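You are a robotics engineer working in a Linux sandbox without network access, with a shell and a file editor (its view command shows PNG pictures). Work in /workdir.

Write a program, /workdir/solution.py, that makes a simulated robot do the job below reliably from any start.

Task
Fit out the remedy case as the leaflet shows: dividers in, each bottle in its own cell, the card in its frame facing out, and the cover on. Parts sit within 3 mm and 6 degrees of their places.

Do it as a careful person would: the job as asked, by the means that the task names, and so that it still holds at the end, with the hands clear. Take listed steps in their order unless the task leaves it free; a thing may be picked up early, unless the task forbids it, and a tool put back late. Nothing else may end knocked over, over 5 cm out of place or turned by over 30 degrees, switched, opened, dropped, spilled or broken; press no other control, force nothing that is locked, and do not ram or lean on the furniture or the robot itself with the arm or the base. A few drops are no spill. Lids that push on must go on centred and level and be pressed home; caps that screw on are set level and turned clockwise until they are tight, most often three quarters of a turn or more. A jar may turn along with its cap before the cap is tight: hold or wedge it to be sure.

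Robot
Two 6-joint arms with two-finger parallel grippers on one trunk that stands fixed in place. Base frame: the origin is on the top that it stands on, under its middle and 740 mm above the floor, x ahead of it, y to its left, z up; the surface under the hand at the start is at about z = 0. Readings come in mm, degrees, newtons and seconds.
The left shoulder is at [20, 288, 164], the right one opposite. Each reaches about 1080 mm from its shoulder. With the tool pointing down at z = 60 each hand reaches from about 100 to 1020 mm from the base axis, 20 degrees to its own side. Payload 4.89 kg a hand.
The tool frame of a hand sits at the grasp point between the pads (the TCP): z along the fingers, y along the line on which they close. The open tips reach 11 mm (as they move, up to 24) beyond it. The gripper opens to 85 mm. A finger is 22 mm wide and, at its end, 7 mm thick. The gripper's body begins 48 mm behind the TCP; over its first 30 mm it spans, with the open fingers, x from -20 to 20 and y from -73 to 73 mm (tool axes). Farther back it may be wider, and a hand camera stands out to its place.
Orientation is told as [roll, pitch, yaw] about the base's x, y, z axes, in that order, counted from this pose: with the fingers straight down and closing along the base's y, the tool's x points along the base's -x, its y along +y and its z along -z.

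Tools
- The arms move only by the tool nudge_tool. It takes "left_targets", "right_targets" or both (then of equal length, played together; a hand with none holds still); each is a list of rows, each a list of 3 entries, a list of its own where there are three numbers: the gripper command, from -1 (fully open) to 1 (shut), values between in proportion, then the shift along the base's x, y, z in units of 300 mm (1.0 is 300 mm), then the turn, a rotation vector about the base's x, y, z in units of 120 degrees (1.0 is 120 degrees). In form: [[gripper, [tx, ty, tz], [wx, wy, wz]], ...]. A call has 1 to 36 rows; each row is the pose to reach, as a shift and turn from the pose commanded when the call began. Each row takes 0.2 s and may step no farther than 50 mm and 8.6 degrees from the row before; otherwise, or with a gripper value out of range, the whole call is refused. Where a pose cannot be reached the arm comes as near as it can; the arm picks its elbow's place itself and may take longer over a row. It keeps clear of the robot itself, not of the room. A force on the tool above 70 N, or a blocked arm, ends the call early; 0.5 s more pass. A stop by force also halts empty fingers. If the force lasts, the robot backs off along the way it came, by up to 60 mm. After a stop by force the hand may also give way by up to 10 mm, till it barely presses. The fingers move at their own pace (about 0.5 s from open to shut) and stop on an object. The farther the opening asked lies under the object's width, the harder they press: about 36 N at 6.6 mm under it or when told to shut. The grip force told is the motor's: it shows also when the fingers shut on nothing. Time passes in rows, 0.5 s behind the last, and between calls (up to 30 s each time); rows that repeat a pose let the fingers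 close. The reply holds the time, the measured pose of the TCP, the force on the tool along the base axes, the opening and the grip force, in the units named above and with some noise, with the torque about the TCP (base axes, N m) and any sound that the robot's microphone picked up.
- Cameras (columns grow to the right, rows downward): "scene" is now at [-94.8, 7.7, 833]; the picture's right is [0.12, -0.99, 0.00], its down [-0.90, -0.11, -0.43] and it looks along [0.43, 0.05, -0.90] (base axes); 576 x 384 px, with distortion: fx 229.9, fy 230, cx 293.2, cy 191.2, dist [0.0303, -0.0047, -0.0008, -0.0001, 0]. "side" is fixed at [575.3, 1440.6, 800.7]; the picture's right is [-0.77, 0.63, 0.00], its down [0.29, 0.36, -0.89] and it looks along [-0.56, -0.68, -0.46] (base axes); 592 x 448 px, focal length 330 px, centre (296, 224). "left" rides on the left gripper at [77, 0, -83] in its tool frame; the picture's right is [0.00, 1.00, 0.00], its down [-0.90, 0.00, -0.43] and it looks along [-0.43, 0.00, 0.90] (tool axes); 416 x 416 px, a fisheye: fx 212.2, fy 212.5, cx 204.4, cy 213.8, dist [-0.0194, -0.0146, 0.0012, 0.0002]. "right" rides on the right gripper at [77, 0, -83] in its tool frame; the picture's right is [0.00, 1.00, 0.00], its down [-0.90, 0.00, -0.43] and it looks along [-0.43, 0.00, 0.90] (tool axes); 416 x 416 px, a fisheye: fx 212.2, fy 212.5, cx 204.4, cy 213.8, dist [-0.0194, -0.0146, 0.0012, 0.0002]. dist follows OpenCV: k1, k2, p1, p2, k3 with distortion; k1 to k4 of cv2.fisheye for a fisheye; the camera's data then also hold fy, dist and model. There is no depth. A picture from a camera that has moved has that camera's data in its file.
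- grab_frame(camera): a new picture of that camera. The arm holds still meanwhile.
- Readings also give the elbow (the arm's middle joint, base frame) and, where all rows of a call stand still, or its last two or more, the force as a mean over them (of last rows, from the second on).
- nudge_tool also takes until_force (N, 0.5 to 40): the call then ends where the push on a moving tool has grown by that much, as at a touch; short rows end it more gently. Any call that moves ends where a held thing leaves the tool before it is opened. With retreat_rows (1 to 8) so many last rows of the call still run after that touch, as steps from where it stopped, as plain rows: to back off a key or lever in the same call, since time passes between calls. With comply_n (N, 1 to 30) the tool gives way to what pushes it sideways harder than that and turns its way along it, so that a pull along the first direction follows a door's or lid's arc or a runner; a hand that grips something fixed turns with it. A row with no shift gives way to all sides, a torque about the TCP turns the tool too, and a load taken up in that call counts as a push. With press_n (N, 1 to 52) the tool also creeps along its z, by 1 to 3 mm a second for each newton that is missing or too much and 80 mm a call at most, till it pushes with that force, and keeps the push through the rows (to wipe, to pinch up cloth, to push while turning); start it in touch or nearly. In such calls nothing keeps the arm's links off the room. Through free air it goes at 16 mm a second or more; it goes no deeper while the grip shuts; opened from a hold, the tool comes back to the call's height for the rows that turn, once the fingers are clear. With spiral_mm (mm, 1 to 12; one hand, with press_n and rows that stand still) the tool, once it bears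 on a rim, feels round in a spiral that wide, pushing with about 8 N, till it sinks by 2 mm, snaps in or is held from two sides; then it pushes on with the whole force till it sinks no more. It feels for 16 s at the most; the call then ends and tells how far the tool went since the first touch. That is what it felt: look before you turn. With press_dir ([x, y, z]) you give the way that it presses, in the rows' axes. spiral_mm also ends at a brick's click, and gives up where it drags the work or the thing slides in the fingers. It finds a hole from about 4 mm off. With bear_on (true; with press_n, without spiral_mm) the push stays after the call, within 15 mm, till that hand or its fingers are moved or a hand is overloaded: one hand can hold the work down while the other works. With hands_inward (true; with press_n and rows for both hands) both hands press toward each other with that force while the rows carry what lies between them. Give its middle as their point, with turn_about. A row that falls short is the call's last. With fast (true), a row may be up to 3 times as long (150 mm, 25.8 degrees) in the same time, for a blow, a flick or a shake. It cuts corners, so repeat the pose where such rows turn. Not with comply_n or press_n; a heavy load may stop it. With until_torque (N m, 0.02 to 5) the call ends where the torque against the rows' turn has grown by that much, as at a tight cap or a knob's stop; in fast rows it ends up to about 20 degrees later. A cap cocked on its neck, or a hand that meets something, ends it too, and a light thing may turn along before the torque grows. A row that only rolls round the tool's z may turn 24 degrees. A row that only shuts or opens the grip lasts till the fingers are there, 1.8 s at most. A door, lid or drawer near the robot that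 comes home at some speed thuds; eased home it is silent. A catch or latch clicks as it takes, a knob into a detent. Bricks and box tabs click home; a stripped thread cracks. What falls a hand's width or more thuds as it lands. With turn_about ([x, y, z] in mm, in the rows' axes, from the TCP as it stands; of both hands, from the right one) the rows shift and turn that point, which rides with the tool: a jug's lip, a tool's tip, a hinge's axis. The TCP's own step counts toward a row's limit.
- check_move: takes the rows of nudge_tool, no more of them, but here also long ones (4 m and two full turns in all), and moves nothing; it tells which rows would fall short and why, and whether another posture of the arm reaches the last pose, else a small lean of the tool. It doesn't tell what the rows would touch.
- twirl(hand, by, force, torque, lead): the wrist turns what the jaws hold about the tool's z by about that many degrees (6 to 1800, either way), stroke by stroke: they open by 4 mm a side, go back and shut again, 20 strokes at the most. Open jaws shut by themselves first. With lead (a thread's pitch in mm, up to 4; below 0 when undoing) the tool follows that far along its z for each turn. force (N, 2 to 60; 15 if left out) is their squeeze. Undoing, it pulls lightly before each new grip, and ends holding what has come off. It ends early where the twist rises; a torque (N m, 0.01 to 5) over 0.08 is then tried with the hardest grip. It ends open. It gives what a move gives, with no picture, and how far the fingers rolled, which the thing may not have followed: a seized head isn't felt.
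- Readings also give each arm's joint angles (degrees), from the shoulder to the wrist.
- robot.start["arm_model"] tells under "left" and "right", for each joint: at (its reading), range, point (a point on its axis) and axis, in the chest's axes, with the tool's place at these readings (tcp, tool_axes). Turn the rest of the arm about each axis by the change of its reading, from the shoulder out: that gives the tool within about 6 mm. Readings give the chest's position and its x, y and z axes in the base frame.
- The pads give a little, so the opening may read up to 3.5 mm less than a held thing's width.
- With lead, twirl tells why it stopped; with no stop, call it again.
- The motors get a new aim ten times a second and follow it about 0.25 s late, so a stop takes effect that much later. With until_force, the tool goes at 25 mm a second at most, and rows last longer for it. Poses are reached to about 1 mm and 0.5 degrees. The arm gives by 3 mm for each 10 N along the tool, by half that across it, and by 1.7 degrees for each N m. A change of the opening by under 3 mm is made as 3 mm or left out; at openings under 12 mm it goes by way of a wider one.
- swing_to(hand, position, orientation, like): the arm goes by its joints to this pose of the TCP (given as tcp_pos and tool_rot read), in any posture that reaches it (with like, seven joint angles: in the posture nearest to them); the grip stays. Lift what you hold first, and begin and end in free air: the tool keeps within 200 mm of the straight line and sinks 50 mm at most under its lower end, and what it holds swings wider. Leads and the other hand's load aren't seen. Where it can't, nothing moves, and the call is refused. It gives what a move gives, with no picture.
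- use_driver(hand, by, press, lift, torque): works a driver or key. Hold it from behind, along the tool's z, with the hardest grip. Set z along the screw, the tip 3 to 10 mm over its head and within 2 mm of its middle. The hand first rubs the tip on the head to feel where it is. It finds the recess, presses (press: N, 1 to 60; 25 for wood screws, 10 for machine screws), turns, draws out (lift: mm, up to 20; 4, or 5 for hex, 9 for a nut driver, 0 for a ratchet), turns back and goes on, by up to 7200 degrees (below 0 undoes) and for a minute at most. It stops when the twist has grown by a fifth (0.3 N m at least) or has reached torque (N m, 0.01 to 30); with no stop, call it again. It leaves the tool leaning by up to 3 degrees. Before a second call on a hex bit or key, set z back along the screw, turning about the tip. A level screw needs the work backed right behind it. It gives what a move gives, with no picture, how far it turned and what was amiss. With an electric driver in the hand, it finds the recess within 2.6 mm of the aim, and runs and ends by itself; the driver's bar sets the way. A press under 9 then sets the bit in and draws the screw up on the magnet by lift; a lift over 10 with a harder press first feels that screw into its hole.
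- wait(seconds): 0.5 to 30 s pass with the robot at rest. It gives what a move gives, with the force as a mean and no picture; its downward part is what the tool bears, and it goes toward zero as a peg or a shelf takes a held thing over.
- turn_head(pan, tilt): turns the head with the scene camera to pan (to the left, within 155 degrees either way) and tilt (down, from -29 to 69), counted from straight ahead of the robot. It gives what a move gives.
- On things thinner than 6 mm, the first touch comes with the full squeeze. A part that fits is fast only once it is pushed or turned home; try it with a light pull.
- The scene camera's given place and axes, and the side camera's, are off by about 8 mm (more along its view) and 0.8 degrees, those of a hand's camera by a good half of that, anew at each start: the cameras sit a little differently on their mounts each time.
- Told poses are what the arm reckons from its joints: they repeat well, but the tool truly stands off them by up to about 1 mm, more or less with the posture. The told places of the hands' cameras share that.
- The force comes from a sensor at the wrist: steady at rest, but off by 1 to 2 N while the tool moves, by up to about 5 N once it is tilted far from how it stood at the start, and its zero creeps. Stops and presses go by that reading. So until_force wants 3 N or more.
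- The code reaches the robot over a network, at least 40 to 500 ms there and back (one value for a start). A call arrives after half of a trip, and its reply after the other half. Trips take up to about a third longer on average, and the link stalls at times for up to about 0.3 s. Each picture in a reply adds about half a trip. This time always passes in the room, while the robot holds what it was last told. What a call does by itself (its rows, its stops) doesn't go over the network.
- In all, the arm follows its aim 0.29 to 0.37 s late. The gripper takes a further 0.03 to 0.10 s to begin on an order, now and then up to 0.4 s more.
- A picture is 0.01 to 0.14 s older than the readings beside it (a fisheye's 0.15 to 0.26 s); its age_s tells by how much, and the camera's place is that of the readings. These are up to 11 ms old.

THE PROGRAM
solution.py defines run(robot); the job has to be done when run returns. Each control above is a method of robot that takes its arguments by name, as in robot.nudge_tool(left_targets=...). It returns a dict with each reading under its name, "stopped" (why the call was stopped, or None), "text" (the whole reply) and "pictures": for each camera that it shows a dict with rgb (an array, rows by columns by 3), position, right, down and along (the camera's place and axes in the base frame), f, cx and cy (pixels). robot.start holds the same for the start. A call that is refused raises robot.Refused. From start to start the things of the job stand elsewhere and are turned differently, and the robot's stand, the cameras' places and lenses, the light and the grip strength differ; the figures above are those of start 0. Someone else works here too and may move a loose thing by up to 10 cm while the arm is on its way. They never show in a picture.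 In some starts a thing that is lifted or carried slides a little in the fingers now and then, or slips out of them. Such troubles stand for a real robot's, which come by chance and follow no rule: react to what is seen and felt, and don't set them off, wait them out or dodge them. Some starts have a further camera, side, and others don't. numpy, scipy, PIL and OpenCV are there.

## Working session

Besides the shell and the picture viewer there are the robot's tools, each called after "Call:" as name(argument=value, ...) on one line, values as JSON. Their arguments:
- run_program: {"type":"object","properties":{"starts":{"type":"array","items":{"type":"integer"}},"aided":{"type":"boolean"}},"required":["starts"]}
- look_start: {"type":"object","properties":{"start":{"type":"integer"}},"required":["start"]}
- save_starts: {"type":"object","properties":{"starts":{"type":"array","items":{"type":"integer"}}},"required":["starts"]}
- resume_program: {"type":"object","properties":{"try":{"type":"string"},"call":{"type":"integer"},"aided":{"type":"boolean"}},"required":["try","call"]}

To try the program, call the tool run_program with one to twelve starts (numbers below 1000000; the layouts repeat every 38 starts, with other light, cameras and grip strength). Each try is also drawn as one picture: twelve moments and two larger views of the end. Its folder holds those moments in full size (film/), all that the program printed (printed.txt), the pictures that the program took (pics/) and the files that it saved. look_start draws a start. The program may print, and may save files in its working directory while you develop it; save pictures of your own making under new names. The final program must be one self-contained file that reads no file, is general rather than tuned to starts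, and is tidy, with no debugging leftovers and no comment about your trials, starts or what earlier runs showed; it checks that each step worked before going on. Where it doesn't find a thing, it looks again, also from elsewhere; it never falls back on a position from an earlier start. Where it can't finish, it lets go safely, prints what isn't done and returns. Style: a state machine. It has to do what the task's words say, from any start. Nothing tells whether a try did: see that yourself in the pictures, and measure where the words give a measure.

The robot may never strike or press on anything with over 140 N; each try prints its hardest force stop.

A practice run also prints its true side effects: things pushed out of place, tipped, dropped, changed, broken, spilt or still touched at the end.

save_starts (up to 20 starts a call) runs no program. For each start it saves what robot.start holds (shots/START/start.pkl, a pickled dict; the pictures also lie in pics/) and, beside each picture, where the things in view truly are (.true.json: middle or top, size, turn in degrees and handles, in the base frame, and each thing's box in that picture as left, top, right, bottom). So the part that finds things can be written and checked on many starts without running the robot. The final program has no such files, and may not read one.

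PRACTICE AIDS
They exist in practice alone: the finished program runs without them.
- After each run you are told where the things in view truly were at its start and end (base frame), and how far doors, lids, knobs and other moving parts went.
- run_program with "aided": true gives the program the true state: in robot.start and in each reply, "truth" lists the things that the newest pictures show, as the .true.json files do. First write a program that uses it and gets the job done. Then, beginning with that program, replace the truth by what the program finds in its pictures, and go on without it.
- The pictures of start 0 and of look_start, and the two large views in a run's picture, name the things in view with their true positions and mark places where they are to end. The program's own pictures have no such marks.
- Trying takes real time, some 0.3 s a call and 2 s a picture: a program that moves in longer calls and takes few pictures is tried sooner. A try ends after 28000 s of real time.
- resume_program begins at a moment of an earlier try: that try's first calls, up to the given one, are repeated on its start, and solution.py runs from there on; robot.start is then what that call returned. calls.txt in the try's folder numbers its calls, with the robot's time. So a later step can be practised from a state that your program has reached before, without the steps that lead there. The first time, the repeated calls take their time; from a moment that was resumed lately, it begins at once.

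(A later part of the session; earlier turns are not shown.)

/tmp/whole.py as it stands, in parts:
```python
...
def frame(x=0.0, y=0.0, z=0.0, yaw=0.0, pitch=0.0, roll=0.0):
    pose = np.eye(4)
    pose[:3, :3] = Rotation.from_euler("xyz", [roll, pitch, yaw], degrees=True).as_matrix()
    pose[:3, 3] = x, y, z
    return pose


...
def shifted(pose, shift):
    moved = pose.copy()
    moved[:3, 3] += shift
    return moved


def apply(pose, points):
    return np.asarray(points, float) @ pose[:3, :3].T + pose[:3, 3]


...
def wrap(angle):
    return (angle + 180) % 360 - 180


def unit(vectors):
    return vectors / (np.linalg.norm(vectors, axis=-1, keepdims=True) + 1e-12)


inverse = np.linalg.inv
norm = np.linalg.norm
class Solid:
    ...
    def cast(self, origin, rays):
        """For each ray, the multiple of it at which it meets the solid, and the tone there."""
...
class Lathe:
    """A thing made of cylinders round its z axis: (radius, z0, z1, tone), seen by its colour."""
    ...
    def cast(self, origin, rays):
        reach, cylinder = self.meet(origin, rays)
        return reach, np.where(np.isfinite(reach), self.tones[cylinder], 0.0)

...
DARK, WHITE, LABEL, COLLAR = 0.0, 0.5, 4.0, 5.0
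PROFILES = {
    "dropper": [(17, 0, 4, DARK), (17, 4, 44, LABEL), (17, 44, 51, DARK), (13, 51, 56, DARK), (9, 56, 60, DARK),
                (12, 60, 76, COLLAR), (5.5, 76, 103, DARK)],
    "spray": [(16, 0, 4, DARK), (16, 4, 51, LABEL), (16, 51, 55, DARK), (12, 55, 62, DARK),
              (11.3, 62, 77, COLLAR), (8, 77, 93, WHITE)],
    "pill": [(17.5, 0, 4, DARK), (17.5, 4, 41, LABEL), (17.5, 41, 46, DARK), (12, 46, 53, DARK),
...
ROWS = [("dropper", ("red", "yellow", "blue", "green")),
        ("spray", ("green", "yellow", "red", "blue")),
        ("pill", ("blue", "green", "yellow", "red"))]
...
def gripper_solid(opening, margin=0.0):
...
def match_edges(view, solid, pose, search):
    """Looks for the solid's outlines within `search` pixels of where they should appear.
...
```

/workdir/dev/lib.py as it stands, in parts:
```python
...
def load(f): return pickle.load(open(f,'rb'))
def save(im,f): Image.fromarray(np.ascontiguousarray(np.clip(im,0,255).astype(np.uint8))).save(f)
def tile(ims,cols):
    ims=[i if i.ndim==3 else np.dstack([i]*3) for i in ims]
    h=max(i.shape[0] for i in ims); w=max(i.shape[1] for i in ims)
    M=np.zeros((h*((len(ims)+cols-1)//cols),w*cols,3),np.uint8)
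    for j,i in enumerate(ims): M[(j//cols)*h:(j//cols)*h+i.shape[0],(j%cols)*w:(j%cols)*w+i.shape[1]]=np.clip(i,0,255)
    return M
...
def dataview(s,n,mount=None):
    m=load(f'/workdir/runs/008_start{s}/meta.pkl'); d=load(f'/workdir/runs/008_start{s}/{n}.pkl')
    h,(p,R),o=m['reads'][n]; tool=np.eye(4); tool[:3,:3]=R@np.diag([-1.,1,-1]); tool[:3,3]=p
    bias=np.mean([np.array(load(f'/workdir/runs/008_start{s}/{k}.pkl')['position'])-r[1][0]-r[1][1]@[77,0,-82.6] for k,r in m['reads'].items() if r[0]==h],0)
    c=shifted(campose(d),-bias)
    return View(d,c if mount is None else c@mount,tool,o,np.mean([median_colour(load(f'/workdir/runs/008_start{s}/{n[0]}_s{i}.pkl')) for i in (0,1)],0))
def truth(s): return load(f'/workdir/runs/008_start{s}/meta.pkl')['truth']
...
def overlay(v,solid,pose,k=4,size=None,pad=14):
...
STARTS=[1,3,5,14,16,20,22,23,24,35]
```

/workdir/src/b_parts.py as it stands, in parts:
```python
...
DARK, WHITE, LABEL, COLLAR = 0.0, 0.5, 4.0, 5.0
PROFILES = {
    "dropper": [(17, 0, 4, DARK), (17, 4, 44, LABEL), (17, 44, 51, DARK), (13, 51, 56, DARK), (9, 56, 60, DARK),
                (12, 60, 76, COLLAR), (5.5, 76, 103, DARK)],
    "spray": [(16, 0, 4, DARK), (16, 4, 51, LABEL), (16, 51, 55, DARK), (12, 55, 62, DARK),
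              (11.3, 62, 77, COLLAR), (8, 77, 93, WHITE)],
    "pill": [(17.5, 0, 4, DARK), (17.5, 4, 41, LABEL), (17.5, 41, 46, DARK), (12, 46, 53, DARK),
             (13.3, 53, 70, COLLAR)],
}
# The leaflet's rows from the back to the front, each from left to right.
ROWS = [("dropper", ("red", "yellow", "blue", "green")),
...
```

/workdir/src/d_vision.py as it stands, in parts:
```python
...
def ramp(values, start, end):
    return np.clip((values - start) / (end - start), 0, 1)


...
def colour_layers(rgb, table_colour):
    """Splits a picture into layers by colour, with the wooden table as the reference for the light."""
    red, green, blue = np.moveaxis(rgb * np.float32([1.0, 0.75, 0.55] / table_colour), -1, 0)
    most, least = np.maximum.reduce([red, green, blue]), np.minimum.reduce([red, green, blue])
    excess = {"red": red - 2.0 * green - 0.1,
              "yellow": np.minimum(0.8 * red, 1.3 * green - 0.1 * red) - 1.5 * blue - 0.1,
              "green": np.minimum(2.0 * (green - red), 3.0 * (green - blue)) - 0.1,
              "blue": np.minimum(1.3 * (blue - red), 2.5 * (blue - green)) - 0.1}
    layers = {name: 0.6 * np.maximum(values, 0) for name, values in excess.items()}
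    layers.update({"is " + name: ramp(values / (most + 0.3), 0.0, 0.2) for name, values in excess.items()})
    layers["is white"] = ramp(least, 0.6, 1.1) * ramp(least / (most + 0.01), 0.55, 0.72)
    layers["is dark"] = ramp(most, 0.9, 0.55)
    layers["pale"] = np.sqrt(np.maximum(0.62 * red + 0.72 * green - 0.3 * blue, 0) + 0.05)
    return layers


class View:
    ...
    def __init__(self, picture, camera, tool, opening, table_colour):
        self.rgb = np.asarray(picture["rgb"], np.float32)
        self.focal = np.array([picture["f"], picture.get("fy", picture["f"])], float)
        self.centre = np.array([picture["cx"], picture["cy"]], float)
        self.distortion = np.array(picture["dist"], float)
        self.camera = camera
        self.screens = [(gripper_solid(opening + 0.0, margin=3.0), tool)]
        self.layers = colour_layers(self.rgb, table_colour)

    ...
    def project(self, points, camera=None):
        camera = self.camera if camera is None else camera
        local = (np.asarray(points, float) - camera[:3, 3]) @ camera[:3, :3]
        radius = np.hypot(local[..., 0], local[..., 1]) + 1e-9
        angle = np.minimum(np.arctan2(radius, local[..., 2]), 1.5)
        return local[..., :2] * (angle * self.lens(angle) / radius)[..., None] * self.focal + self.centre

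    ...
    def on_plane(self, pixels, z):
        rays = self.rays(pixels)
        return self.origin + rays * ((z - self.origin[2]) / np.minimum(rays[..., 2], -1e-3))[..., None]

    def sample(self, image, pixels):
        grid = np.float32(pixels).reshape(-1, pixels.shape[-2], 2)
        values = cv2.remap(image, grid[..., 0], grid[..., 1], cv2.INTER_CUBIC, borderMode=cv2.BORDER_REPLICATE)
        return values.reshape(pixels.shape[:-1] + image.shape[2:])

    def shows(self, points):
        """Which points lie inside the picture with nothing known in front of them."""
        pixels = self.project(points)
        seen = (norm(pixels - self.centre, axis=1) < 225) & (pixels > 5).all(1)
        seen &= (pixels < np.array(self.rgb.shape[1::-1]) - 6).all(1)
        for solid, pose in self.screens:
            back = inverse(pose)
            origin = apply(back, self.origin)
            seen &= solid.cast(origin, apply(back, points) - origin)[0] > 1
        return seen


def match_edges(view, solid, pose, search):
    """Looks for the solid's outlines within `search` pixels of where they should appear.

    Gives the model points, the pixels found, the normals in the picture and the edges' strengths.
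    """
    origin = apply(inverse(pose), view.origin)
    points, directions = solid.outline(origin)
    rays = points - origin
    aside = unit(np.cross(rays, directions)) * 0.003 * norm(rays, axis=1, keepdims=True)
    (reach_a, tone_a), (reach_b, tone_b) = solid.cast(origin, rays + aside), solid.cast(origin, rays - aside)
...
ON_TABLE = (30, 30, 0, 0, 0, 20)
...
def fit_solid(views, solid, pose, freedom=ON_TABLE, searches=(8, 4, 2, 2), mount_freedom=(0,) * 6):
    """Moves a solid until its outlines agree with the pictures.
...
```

View /workdir/v/a.png

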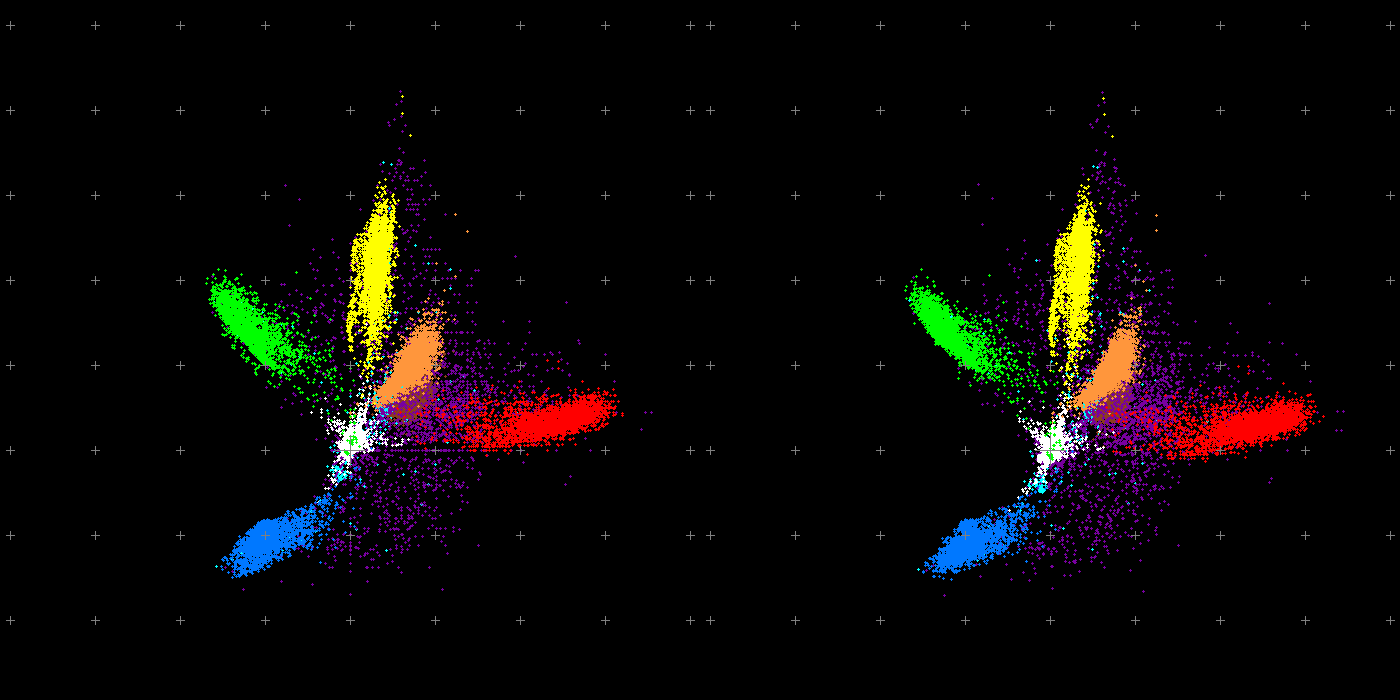

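```bash
cd /workdir/src; python3 - <<'E'
s=open('d_vision.py').read()
a=s.index('    red, green, blue = np.moveaxis'); b=s.index('    return layers')
s=s[:a]+'''    red, green, blue = np.moveaxis(rgb * np.float32([1.0, 0.75, 0.55] / table_colour), -1, 0)
    most, least = np.maximum.reduce([red, green, blue]), np.minimum.reduce([red, green, blue])
    excess = {"red": red - 1.9 * green,
              "yellow": np.minimum(2.05 * green - blue - 1.2 * red, 3.0 * (red - 0.8 * green)),
              "green": 2.0 * np.minimum(green - 1.15 * red, green - 1.15 * blue),
              "blue": np.minimum(blue - 1.3 * red, 2.5 * (blue - green))}
    layers = {name: 0.7 * np.maximum(values, 0) for name, values in excess.items()}
    layers.update({"is " + name: ramp((values - 0.05) / (most + 0.3), 0.0, 0.12) for name, values in excess.items()})
    layers["is white"] = ramp(least, 0.6, 1.1) * ramp(least / (most + 0.01), 0.6, 0.75)
    layers["is dark"] = ramp(most, 0.9, 0.5)
    layers["pale"] = np.sqrt(np.maximum(0.62 * red + 0.72 * green - 0.3 * blue, 0) + 0.05)
'''+s[b:]
s=s.replace('''        self.screens = [(gripper_solid(opening + 0.0, margin=3.0), tool)]
''','''        self.screens = [(gripper_solid(opening, margin=2.0), tool)]
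''')
a=s.index('    def shows(self'); b=s.index('def match_edges')
s=s[:a]+'''    def shows(self, points):
        """Which points lie inside the picture with nothing known in front of them."""
        pixels = self.project(points)
        seen = (norm(pixels - self.centre, axis=1) < 225) & (pixels > 5).all(1)
        seen &= (pixels < np.array(self.rgb.shape[1::-1]) - 6).all(1)
        for solid, pose in self.screens:
            back = inverse(pose)
            origin = apply(back, self.origin)
            seen &= solid.cast(origin, apply(back, points) - origin)[0] > 1
        return seen

    def from_above(self, layer, z, xs, ys):
        """A layer of the picture laid out on the level plane at height z, and where it is valid."""
        points = np.stack(np.broadcast_arrays(xs[None, :], ys[:, None], z), -1)
        coarse = points[::3, ::3]
        seen = self.shows(coarse.reshape(-1, 3)).reshape(coarse.shape[:2])
        seen = cv2.resize(np.float32(seen), points.shape[1::-1]) > 0.99
        return self.sample(self.layers[layer], self.project(points)), seen


'''+s[b:]
s+='''def best_fit(views, solid, guesses, freedom=ON_TABLE, searches=(6, 3, 2)):
    fits = [fit_solid(views, solid, guess, freedom, searches) for guess in guesses]
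    return max(fits, key=lambda fit: fit.quality * fit.count / (fit.count + 30), default=None)


WORK_X, WORK_Y = (-20.0, 680.0), (-480.0, 620.0)


def guess_by_bars(views, bars, z, count):
    """Poses at which bright level bars (x0, x1, y0, y1) at height z match the pictures best."""
    cell = 2.5
    xs, ys = np.arange(WORK_X[0] - 100, WORK_X[1] + 100, cell), np.arange(WORK_Y[0] - 100, WORK_Y[1] + 100, cell)
    total, weights = np.zeros((2, len(ys), len(xs)), np.float32)
    for view in views:
        plane, seen = view.from_above("pale", z, xs, ys)
        ridges = np.tanh((cv2.GaussianBlur(plane, None, 0.8) - cv2.GaussianBlur(plane, None, 3.5)) / 0.08)
        offset = np.hypot(xs[None, :] - view.origin[0], ys[:, None] - view.origin[1])
        weight = np.float32(seen / (1 + (offset / 200) ** 4))
        total, weights = total + ridges * weight, weights + weight
    ridges = total / (weights + 0.03)
    half = int(np.abs(bars).max() * 1.42 / cell) + 1
    dots = np.concatenate([np.linspace([x0, y0, 0], [x1, y1, 0], 60) for x0, x1, y0, y1 in bars])
    found = []
    for yaw in np.arange(0, 360, 3.0):
        pattern = np.zeros((2 * half + 1, 2 * half + 1), np.float32)
        columns, rows = (np.round(apply(frame(yaw=yaw), dots)[:, :2] / cell).astype(int) + half).T
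        pattern[rows, columns] = 1
        scores = cv2.filter2D(ridges, -1, pattern / pattern.sum(), borderType=cv2.BORDER_CONSTANT)
        row, column = np.unravel_index(scores.argmax(), scores.shape)
        found.append((scores[row, column], xs[column], ys[row], yaw))
    chosen = []
    for _, x, y, yaw in sorted(found, reverse=True):
        if all(np.hypot(x - other[0], y - other[1]) > 15 or abs(wrap(yaw - other[2])) > 12 for other in chosen):
            chosen.append((x, y, yaw))
    return [frame(x, y, 0, yaw) for x, y, yaw in chosen[:count]]


def blob_centres(view, colour, least_area=5):
    mask = np.uint8(view.layers["is " + colour] > 0.6)
    _, _, stats, centres = cv2.connectedComponentsWithStats(mask)
    return [centre for centre, area in zip(centres[1:], stats[1:, cv2.CC_STAT_AREA]) if area >= least_area]


def match_bottle(view, body, pose, reach):
    """Compares a drawing of a bottle with the picture, shifted by up to `reach` pixels.

    Gives the agreement (1 at most), the number of pixels compared and the best shift.
    """
    corners = view.project(apply(pose, list(itertools.product((-18, 18), (-18, 18), (0, body.tops.max())))))
    low = np.maximum(corners.min(0).astype(int) - 3, reach)
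    high = np.minimum(corners.max(0).astype(int) + 4, np.array(view.rgb.shape[1::-1]) - reach)
    if (high - low < 6).any():
        return 0.0, 0, np.zeros(2)
    pixels = np.stack(np.meshgrid(np.arange(low[0], high[0]), np.arange(low[1], high[1])), -1)
    rays = view.rays(pixels.reshape(-1, 2))
    distance, tone = body.cast(apply(inverse(pose), view.origin), rays @ pose[:3, :3])
    hit = np.isfinite(distance)
    seen = hit.copy()
    seen[hit] = view.shows(view.origin + rays[hit] * distance[hit, None])
    if seen.sum() < max(25, 0.35 * hit.sum()):
        return 0.0, 0, np.zeros(2)
    hit, seen, tone = (values.reshape(pixels.shape[:2]) for values in (hit, seen, tone))
    window = np.s_[low[1] - reach:high[1] + reach, low[0] - reach:high[0] + reach]
    tinted, white, dark = (view.layers["is " + name][window] for name in (body.colour, "white", "dark"))
    parts = [(seen & (tone == COLLAR), 2 * tinted - 1),
             (seen & (tone == LABEL), 2 * np.maximum(tinted, 0.85 * white) - 1),
             (seen & (tone == DARK), dark * (1 - tinted) - 0.7 * tinted - white),
             (seen & (tone == WHITE), 2 * white - 1),
             (ndimage.binary_dilation(hit, iterations=3) & ~ndimage.binary_dilation(hit), -tinted)]
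    scores = sum(cv2.matchTemplate(layer, np.float32(mask), cv2.TM_CCORR) for mask, layer in parts)
    row, column = np.unravel_index(scores.argmax(), scores.shape)
    return float(scores[row, column] / seen.sum()), int(seen.sum()), np.array([column, row]) - reach


def slide_bottle(view, body, pose, reaches=(10, 4, 2)):
    """Slides a bottle over the table to where it matches the picture best."""
    agreement = 0.0
    for reach in reaches:
        agreement, area, shift = match_bottle(view, body, pose, reach)
        if not area:
            break
        middle = apply(pose, [0, 0, 45])
        pose = shifted(pose, view.on_plane(view.project(middle) + shift, middle[2]) - middle)
    return agreement, pose


def on_work_area(point):
    return WORK_X[0] < point[0] < WORK_X[1] and WORK_Y[0] < point[1] < WORK_Y[1]


def spot_bottles(views, colours):
    """Finds the bottles of these colours that stand on the table: {(kind, colour): (agreement, pose)}."""
    guesses = []
    for view, colour in itertools.product(views, colours):
        for centre, kind, z in itertools.product(blob_centres(view, colour), PROFILES, (25, 68)):
            x, y, _ = view.on_plane(centre, z)
            if on_work_area((x, y)):
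                agreement, pose = slide_bottle(view, Lathe(PROFILES[kind], colour), frame(x, y), (8, 3))
                if agreement > 0.25 and not any(name == (kind, colour) and norm(pose - other) < 3 for name, other in guesses):
                    guesses.append(((kind, colour), pose))
    rated = []
    for (kind, colour), pose in guesses:
        agreements, areas = np.array([match_bottle(view, Lathe(PROFILES[kind], colour), pose, 1)[:2] for view in views]).T
        explained = np.maximum(agreements, -0.1) @ areas
        agreement = explained / (areas.sum() + 20)
        rated.append((explained * abs(agreement), agreement, (kind, colour), pose))
    found = {}
    for _, agreement, name, pose in sorted(rated, key=lambda entry: -entry[0]):
        if agreement > 0.25 and name not in found and all(norm(pose - other) > 26 for _, other in found.values()):
            found[name] = agreement, pose
    return found


'''
open('d_vision.py','w').write(s)
E
cd ../dev; cat > t13.py <<'E'
from lib import *
M=load('mounts.pkl'); ims=[]
names=[(k,c) for k,cs in ROWS for c in cs]
for s in STARTS:
    b=[t for t in truth(s) if 'bottle' in t['name']]
    vs=[dataview(s,n,M[s,n[0]]) for n in ('L_s0','L_s1','R_s0','R_s1')]
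    t=time.time(); F=spot_bottles(vs,['red','yellow','green','blue']); t=time.time()-t
    out=''
    for i,n in enumerate(names):
        if n not in F: out+=' MISSING'; continue
        a,p=F[n]; f=fit_solid(vs,Lathe(PROFILES[n[0]],n[1]),p,(5,5,0,0,0,0),(2,2))
        out+=' %.2f/%.2f'%(a,f.quality)+('(%.1f,%.1f)'%(norm(p[:2,3]-b[i]['centre'][:2]),norm(f.pose[:2,3]-b[i]['centre'][:2])) if i<10 else '')
    print(s,'%.1fs'%t,out)
    for i,k in enumerate((1,5,8)):
        v=dataview(s,f'R_b{i}',M[s,'R']); body=Lathe(PROFILES[names[k][0]],names[k][1])
        a,p=slide_bottle(v,body,frame(*b[k]['centre'][:2])); f=fit_solid([v],body,p,(5,5,0,0,0,0),(3,2))
        print('     %.2f %.2f'%(a,f.quality),f.pose[:2,3]-b[k]['centre'][:2],[round(slide_bottle(v,Lathe(PROFILES[kk],names[k][1]),p)[0],2) for kk in PROFILES],end='')
        if s in (1,5,24): ims.append(overlay(v,body,f.pose,6,pad=6))
    print()
save(tile(ims,5),'../v/a.png')
E
python3 t13.py
```

```text
1 9.5s  0.39/0.49(1.4,1.0) 0.50/0.51(2.1,3.0) 0.55/0.44(2.4,2.0) 0.65/0.52(1.7,2.5) 0.75/0.78(1.4,2.0) 0.49/0.61(3.4,2.6) 0.38/0.45(2.4,3.3) 0.64/0.61(1.6,0.8) 0.72/0.62(2.3,2.5) 0.32/0.27(2.3,3.5) 0.51/0.47 0.48/0.49
     0.67 0.69 [-0.54 -1.11] [0.67, 0.35, 0.43]     0.68 0.66 [-0.93  0.2 ] [0.17, 0.68, 0.14]     0.72 0.82 [-0.71  5.83] [0.66, 0.65, 0.72]
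3 7.4s  0.31/0.41(1.2,1.1) 0.31/0.46(2.5,1.3) 0.61/0.60(2.9,2.0) 0.60/0.60(3.5,2.3) 0.70/0.79(1.3,1.0) 0.48/0.68(1.3,0.2) 0.41/0.55(2.2,0.3) 0.58/0.51(2.9,0.6) 0.61/0.70(2.0,0.8) 0.63/0.61(1.2,0.3) 0.53/0.60 0.45/0.50
     0.76 0.79 [-0.79  1.07] [0.76, 0.29, 0.61]     0.77 0.80 [-0.28 -0.11] [0.22, 0.77, 0.2]     0.83 0.81 [-0.89 -0.26] [0.5, 0.17, 0.83]
5 8.1s  0.28/0.58(137.4,136.4) 0.61/0.65(1.4,1.2) 0.62/0.68(0.7,0.2) 0.64/0.53(0.8,0.7) 0.71/0.75(3.8,1.0) 0.43/0.54(2.1,2.1) 0.43/0.53(2.9,2.2) 0.63/0.66(3.3,0.7) 0.66/0.70(0.7,0.2) 0.66/0.63(2.5,0.8) 0.41/0.54 0.51/0.61
     0.77 0.74 [1.06 0.71] [0.77, 0.21, 0.5]     0.73 0.57 [-0.06 -0.44] [0.15, 0.73, 0.14]     0.80 0.57 [ 0.41 -0.01] [0.39, 0.04, 0.8]
14 7.7s  0.34/0.52(1.2,3.6) 0.38/0.44(2.3,3.1) 0.54/0.47(3.1,2.0) 0.60/0.61(4.1,3.3) 0.59/0.48(4.9,5.5) 0.50/0.63(1.6,3.9) 0.38/0.50(1.0,0.9) 0.66/0.50(5.0,3.0) 0.48/0.44(2.1,2.8) 0.65/0.76(2.7,5.2) 0.61/0.62 0.50/0.59
     0.71 0.77 [ 0.25 -0.16] [0.71, 0.23, 0.57]     0.62 0.56 [ 0.34 -0.7 ] [0.09, 0.62, 0.14]     0.79 0.67 [ 0.48 -0.94] [0.4, 0.15, 0.79]
16 4.8s  MISSING MISSING 0.67/0.69(2.7,0.8) 0.47/0.44(1.9,0.8) 0.65/0.74(1.8,1.4) MISSING 0.46/0.62(2.5,1.0) 0.68/0.65(1.9,0.9) 0.55/0.76(2.4,1.1) 0.42/0.58(0.6,1.6) 0.34/0.70 0.46/0.66
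     0.78 0.66 [0.2  1.48] [0.78, 0.23, 0.48]     0.68 0.61 [0.54 1.69] [0.2, 0.68, 0.16]     0.81 0.62 [ 0.62 -0.05] [0.46, 0.14, 0.81]
20 5.6s  0.32/0.43(1.8,1.9) 0.60/0.65(4.3,3.1) 0.56/0.70(2.2,2.8) 0.64/0.63(4.0,2.4) 0.49/0.53(4.2,2.5) 0.52/0.59(1.7,1.0) 0.39/0.51(1.0,1.0) 0.62/0.60(5.3,2.3) 0.65/0.76(2.8,0.3) 0.67/0.76(3.8,2.0) 0.56/0.72 0.46/0.47
     0.75 0.80 [0.22 0.73] [0.75, 0.24, 0.54]     0.68 0.74 [ 0.84 -0.42] [0.06, 0.68, 0.12]     0.80 0.62 [1.26 0.03] [0.37, 0.1, 0.8]
22 5.4s  MISSING 0.50/0.57(2.8,2.6) 0.46/0.47(3.4,2.9) 0.56/0.50(1.7,1.9) 0.50/0.44(2.8,2.1) 0.46/0.60(3.0,2.1) 0.33/0.40(4.4,3.0) 0.26/0.34(3.9,3.4) 0.52/0.49(2.0,0.8) 0.64/0.62(0.8,1.8) 0.54/0.65 0.44/0.44
     0.67 0.57 [-0.52  1.02] [0.67, 0.19, 0.5]     0.70 0.65 [-0.55 -0.86] [0.12, 0.7, 0.18]     0.80 0.81 [ 0.06 -0.25] [0.42, 0.18, 0.8]
23 6.4s  0.32/0.41(0.8,1.2) 0.39/0.54(0.7,2.2) 0.54/0.45(0.4,0.6) 0.39/0.44(2.7,1.6) 0.72/0.72(2.0,1.2) 0.50/0.72(1.8,0.9) 0.34/0.44(1.1,1.1) 0.62/0.54(2.3,0.3) 0.64/0.76(1.3,0.5) 0.66/0.66(1.2,0.4) 0.62/0.67 0.45/0.44
     0.74 0.82 [-0.04 -0.11] [0.74, 0.27, 0.55]     0.72 0.85 [-0.42 -0.56] [0.15, 0.72, 0.18]     0.82 0.67 [-0.04 -0.9 ] [0.42, 0.16, 0.82]
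24 4.9s  MISSING 0.60/0.72(1.3,1.3) 0.52/0.45(2.3,2.2) 0.58/0.60(1.4,1.8) 0.56/0.55(2.8,1.3) 0.34/0.57(1.8,0.8) 0.43/0.56(3.2,1.1) 0.63/0.66(2.2,0.6) 0.60/0.44(2.7,0.8) 0.55/0.62(1.3,1.3) MISSING MISSING
     0.81 0.84 [-0.37 -0.15] [0.81, 0.31, 0.54]     0.74 0.65 [-0.79  0.58] [0.19, 0.74, 0.22]     0.83 0.67 [ 0.06 -0.73] [0.47, 0.17, 0.83]
35 6.1s  0.40/0.51(0.5,0.7) 0.45/0.57(1.3,1.4) 0.58/0.54(2.6,2.3) MISSING 0.64/0.55(3.6,1.1) MISSING 0.44/0.48(1.5,2.0) 0.46/0.56(1.0,1.7) 0.44/0.53(0.9,1.7) 0.54/0.43(275.8,276.7) 0.54/0.55 0.43/0.47
     0.67 0.81 [0.26 0.84] [0.67, 0.23, 0.56]     0.67 0.71 [-0.25  0.71] [0.06, 0.67, 0.14]     0.75 0.53 [0.17 0.15] [0.39, -0.01, 0.75]
```

View /workdir/v/a.png

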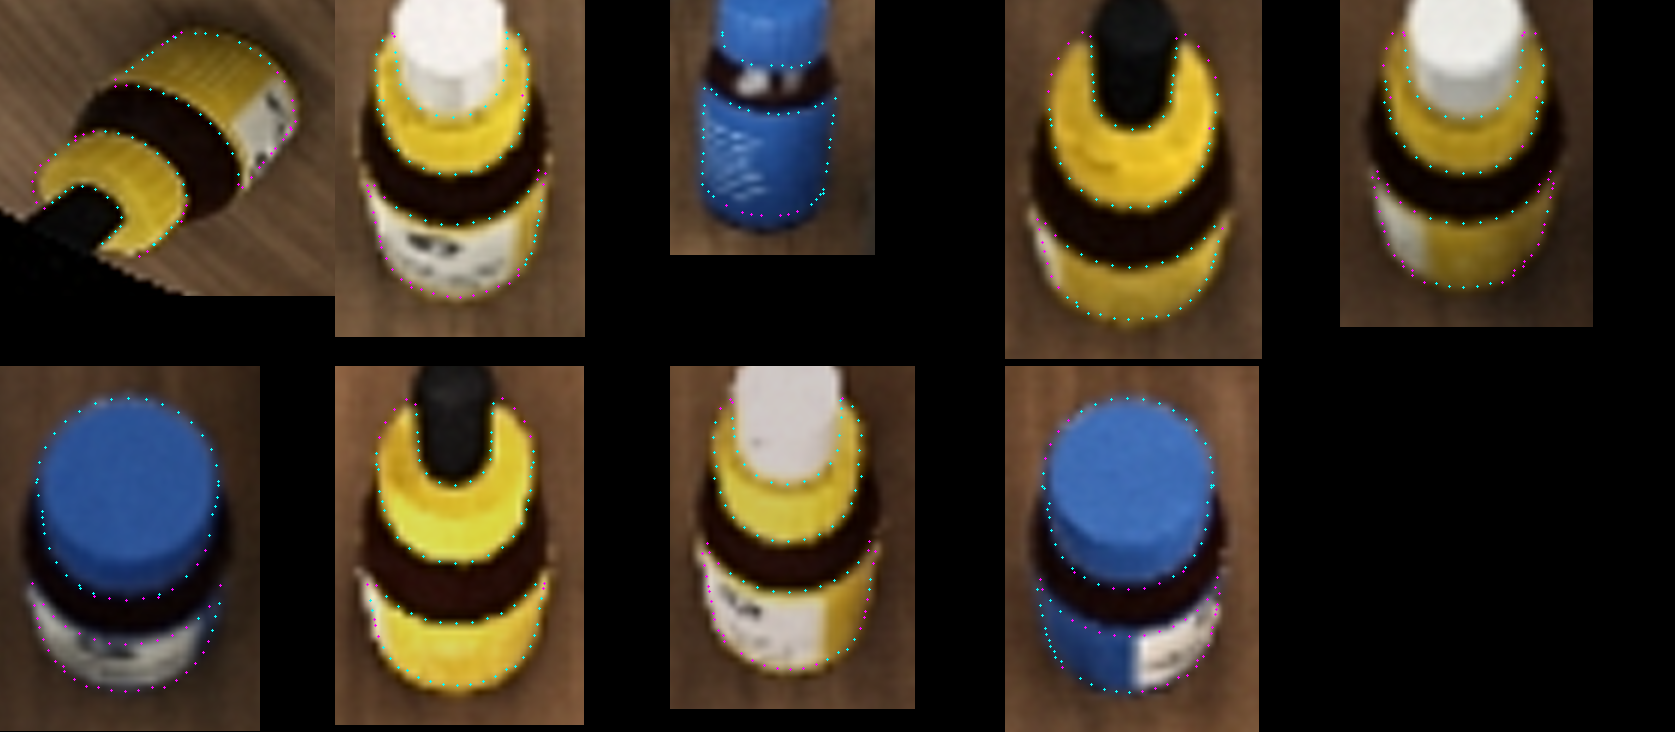

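```bash
cd /workdir/dev; cat > t14.py <<'E'
from lib import *
M=load('mounts.pkl')
names=[(k,c) for k,cs in ROWS for c in cs]
S={}
for s in STARTS:
    b=[t for t in truth(s) if 'bottle' in t['name']]
    V=[dataview(s,'R_'+n,M[s,'R']) for n in ('s0','s1','c0','c1','c2','b0','b1','b2')]
    for t,(k,c) in zip(b,names):
        if c=='red': continue
        P=frame(*t['centre'][:2]); body=Lathe(PROFILES[k],c)
        vs=[v for v in V if norm(v.origin-P[:3,3])<340 and match_bottle(v,body,P,2)[0]>0.55]
        if len(vs)<2: continue
        f=fit_solid(vs,body,P,(.5,.5,0,0,0,0),(3,2))
        for v in vs:
            pts,found,n,st=match_edges(v,body,f.pose,3)
            w=apply(f.pose,pts); px=v.project(w); r=((found-px)*n).sum(1)
            rad=np.c_[unit(pts[:,:2]),0*r]
            jz=((v.project(w+[0,0,.1])-px)*n).sum(1)*10; jr=((v.project(w+rad*.1)-px)*n).sum(1)*10
            for p,a,b_,e,q in zip(pts,jz,jr,r,st):
                if q>0.08: S.setdefault((k,round(norm(p[:2]),1)),[]).append((p[2],a,b_,e))
for key,a in sorted(S.items()):
    a=np.array(a); zs=[z for z in sorted(set(np.r_[[c[1:3] for c in PROFILES[key[0]]]].ravel())) if (a[:,0]==z).sum()>30]
    A=np.c_[np.array([a[:,1]*(a[:,0]==z) for z in zs]).T,a[:,2]]
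    x=least_squares(lambda x:A@x-a[:,3],np.zeros(A.shape[1]),loss='cauchy',f_scale=.5).x
    print(key,len(a),dict(zip(map(float,zs),x[:-1].round(1).tolist())),'dr %.2f'%x[-1])
E
python3 t14.py
```

```text
('dropper', np.float64(5.5)) 346 {76.0: 1.0} dr -0.47
('dropper', np.float64(9.0)) 55 {56.0: 5.5} dr 2.43
('dropper', np.float64(12.0)) 925 {60.0: 0.5, 76.0: -2.2} dr -0.72
('dropper', np.float64(13.0)) 57 {56.0: -4.1} dr -0.44
('dropper', np.float64(17.0)) 879 {0.0: 2.7, 4.0: -0.1, 44.0: 0.3} dr -0.52
('pill', np.float64(12.0)) 71 {46.0: 1.4} dr -0.93
('pill', np.float64(13.3)) 1312 {53.0: 1.5, 70.0: -1.6} dr -0.49
('pill', np.float64(17.5)) 1034 {0.0: 3.7, 4.0: -0.5, 41.0: 2.6} dr -0.93
('spray', np.float64(8.0)) 446 {77.0: -0.3} dr 0.18
('spray', np.float64(11.3)) 605 {62.0: 0.5, 77.0: -2.6} dr -0.28
('spray', np.float64(12.0)) 399 {62.0: 0.5} dr -1.13
('spray', np.float64(16.0)) 1044 {0.0: 4.5, 4.0: 0.1, 51.0: -0.8} dr -0.77
```

```bash
cd /workdir/src; python3 - <<'E'
s=open('b_parts.py').read()
a=s.index('PROFILES = {'); b=s.index("# The leaflet's rows")
s=s[:a]+'''PROFILES = {
    "dropper": [(16.7, 3.5, 44, LABEL), (16.7, 44, 50, DARK), (12, 50, 60, DARK), (11.6, 60, 74.5, COLLAR),
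                (5.5, 74.5, 103, DARK)],
    "spray": [(15.7, 3.5, 50.5, LABEL), (15.7, 50.5, 55, DARK), (11, 55, 62, DARK), (11.1, 62, 75, COLLAR),
              (8, 75, 93, WHITE)],
    "pill": [(17.1, 3.5, 43, LABEL), (17.1, 43, 47, DARK), (12, 47, 54, DARK), (13.1, 54, 69, COLLAR)],
}
'''+s[b:]
open('b_parts.py','w').write(s)
s=open('d_vision.py').read()
s=s.replace('"red": red - 1.9 * green,','"red": red - 1.8 * green - 0.2,')
open('d_vision.py','w').write(s)
E
cd ../dev; cat > t15.py <<'E'
from lib import *
M=load('mounts.pkl'); ims=[]
names=[(k,c) for k,cs in ROWS for c in cs]
for s in STARTS:
    b=[t for t in truth(s) if 'bottle' in t['name']]
    vs=[dataview(s,n,M[s,n[0]]) for n in ('L_s0','L_s1','R_s0','R_s1')]
    t=time.time(); F=spot_bottles(vs,['red','yellow','green','blue']); t=time.time()-t
    out=''
    for i,n in enumerate(names):
        bad=n not in F or (i<10 and norm(F[n][1][:2,3]-b[i]['centre'][:2])>8)
        out+=' MISSING' if n not in F else ' %.2f'%F[n][0]+('(%.1f)'%(norm(F[n][1][:2,3]-b[i]['centre'][:2])) if i<10 else '')
        if bad and i<10:
            P=frame(*b[i]['centre'][:2]); print('   ',s,n,P[:2,3],[np.round(match_bottle(v,Lathe(PROFILES[n[0]],n[1]),P,2)[:2],2).tolist() for v in vs])
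            for v in vs:
                p=v.project(P[:3,3]+[0,0,45]); ims.append(cv2.resize(np.rot90(cv2.getRectSubPix(v.rgb,(60,60),tuple(p)),2).copy(),(180,180),interpolation=cv2.INTER_CUBIC))
    print(s,'%.1fs'%t,out)
if ims: save(tile(ims,8),'../v/a.png')
E
python3 t15.py
```

```text
1 8.4s  0.53(1.4) 0.52(2.1) 0.57(2.4) 0.68(0.2) 0.74(3.5) 0.52(0.9) 0.44(0.9) 0.63(1.6) 0.76(2.3) 0.33(2.3) 0.52 0.54
    3 ('dropper', 'blue') [  96. -134.] [[0.53, 244.0], [0.65, 396.0], [0.63, 413.0], [0.67, 414.0]]
    3 ('pill', 'blue') [460. -76.] [[0.57, 262.0], [0.0, 0.0], [0.64, 159.0], [0.73, 375.0]]
3 7.6s  0.47(2.4) 0.32(2.3) 0.36(365.7) 0.61(3.5) 0.72(1.3) 0.52(2.0) 0.50(3.4) 0.58(4.0) 0.67(371.7) 0.66(1.2) 0.57 0.48
5 7.3s  0.58(0.7) 0.64(1.0) 0.64(0.7) 0.65(0.8) 0.74(1.1) 0.44(4.2) 0.55(2.2) 0.64(0.2) 0.67(0.7) 0.67(4.4) 0.41 0.46
    14 ('dropper', 'blue') [253.  -1.] [[0.46, 368.0], [0.67, 354.0], [0.63, 404.0], [0.47, 285.0]]
    14 ('dropper', 'green') [ 362. -155.] [[0.58, 256.0], [0.69, 411.0], [0.61, 398.0], [0.58, 401.0]]
    14 ('pill', 'blue') [ 463. -117.] [[0.51, 247.0], [0.0, 0.0], [0.0, 0.0], [0.43, 382.0]]
    14 ('pill', 'green') [ 527. -115.] [[0.77, 182.0], [0.0, 0.0], [0.0, 0.0], [0.65, 365.0]]
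14 7.7s  0.47(4.1) 0.38(2.3) MISSING 0.39(171.3) 0.62(4.9) 0.53(6.0) 0.37(1.4) 0.65(2.8) 0.58(239.0) 0.65(169.2) 0.65 0.55
    16 ('dropper', 'yellow') [ 444. -117.] [[0.0, 281.0], [0.22, 202.0], [0.41, 224.0], [0.31, 429.0]]
    16 ('spray', 'yellow') [ 509. -130.] [[-0.15, 243.0], [0.0, 0.0], [0.0, 0.0], [0.3, 397.0]]
16 6.8s  0.55(1.6) MISSING 0.68(2.7) 0.49(1.9) 0.67(1.8) MISSING 0.51(1.2) 0.69(1.9) 0.59(1.2) 0.42(3.9) 0.37 0.40
    20 ('dropper', 'green') [ 417. -139.] [[0.71, 265.0], [0.74, 392.0], [0.6, 369.0], [0.62, 430.0]]
    20 ('pill', 'green') [ 224. -219.] [[0.87, 112.0], [0.81, 336.0], [0.61, 350.0], [0.74, 404.0]]
20 6.8s  0.45(1.4) 0.61(4.3) 0.58(2.2) 0.39(212.3) 0.52(3.8) 0.53(1.7) 0.45(2.0) 0.62(1.4) 0.68(1.4) 0.72(211.1) 0.59 0.52
    22 ('dropper', 'yellow') [ 144. -114.] [[0.52, 284.0], [0.59, 430.0], [0.52, 408.0], [0.54, 379.0]]
22 6.3s  0.43(2.2) 0.30(429.6) 0.47(1.1) 0.58(1.7) 0.52(2.8) 0.48(3.0) 0.38(2.2) 0.26(1.9) 0.54(2.0) 0.66(3.1) 0.56 0.35
23 7.4s  0.51(0.3) 0.41(0.7) 0.55(0.4) 0.40(0.4) 0.73(2.0) 0.53(1.8) 0.45(0.6) 0.63(2.1) 0.68(1.0) 0.67(1.2) 0.65 0.55
    24 ('dropper', 'red') [ 485. -267.] [[-0.32, 136.0], [0.02, 317.0], [0.51, 405.0], [0.24, 353.0]]
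24 7.3s  MISSING 0.61(1.9) 0.55(0.9) 0.59(1.4) 0.57(2.8) 0.34(1.8) 0.47(0.2) 0.65(2.2) 0.63(1.2) 0.56(1.3) MISSING MISSING
    35 ('dropper', 'blue') [ 207. -172.] [[0.75, 215.0], [0.7, 404.0], [0.5, 386.0], [0.54, 414.0]]
    35 ('dropper', 'green') [ 431. -108.] [[0.5, 283.0], [0.66, 397.0], [0.33, 226.0], [0.55, 413.0]]
    35 ('spray', 'yellow') [ 487. -229.] [[0.05, 200.0], [0.24, 319.0], [0.34, 394.0], [0.0, 0.0]]
    35 ('pill', 'blue') [ 552. -128.] [[0.24, 214.0], [0.0, 0.0], [0.43, 225.0], [0.58, 360.0]]
    35 ('pill', 'green') [ 278. -339.] [[0.0, 0.0], [0.32, 279.0], [0.61, 324.0], [0.57, 355.0]]
35 8.2s  0.50(0.9) 0.47(4.3) MISSING MISSING 0.62(3.9) MISSING 0.50(2.2) 0.48(3.2) 0.63(347.6) 0.57(278.5) 0.56 0.51
```

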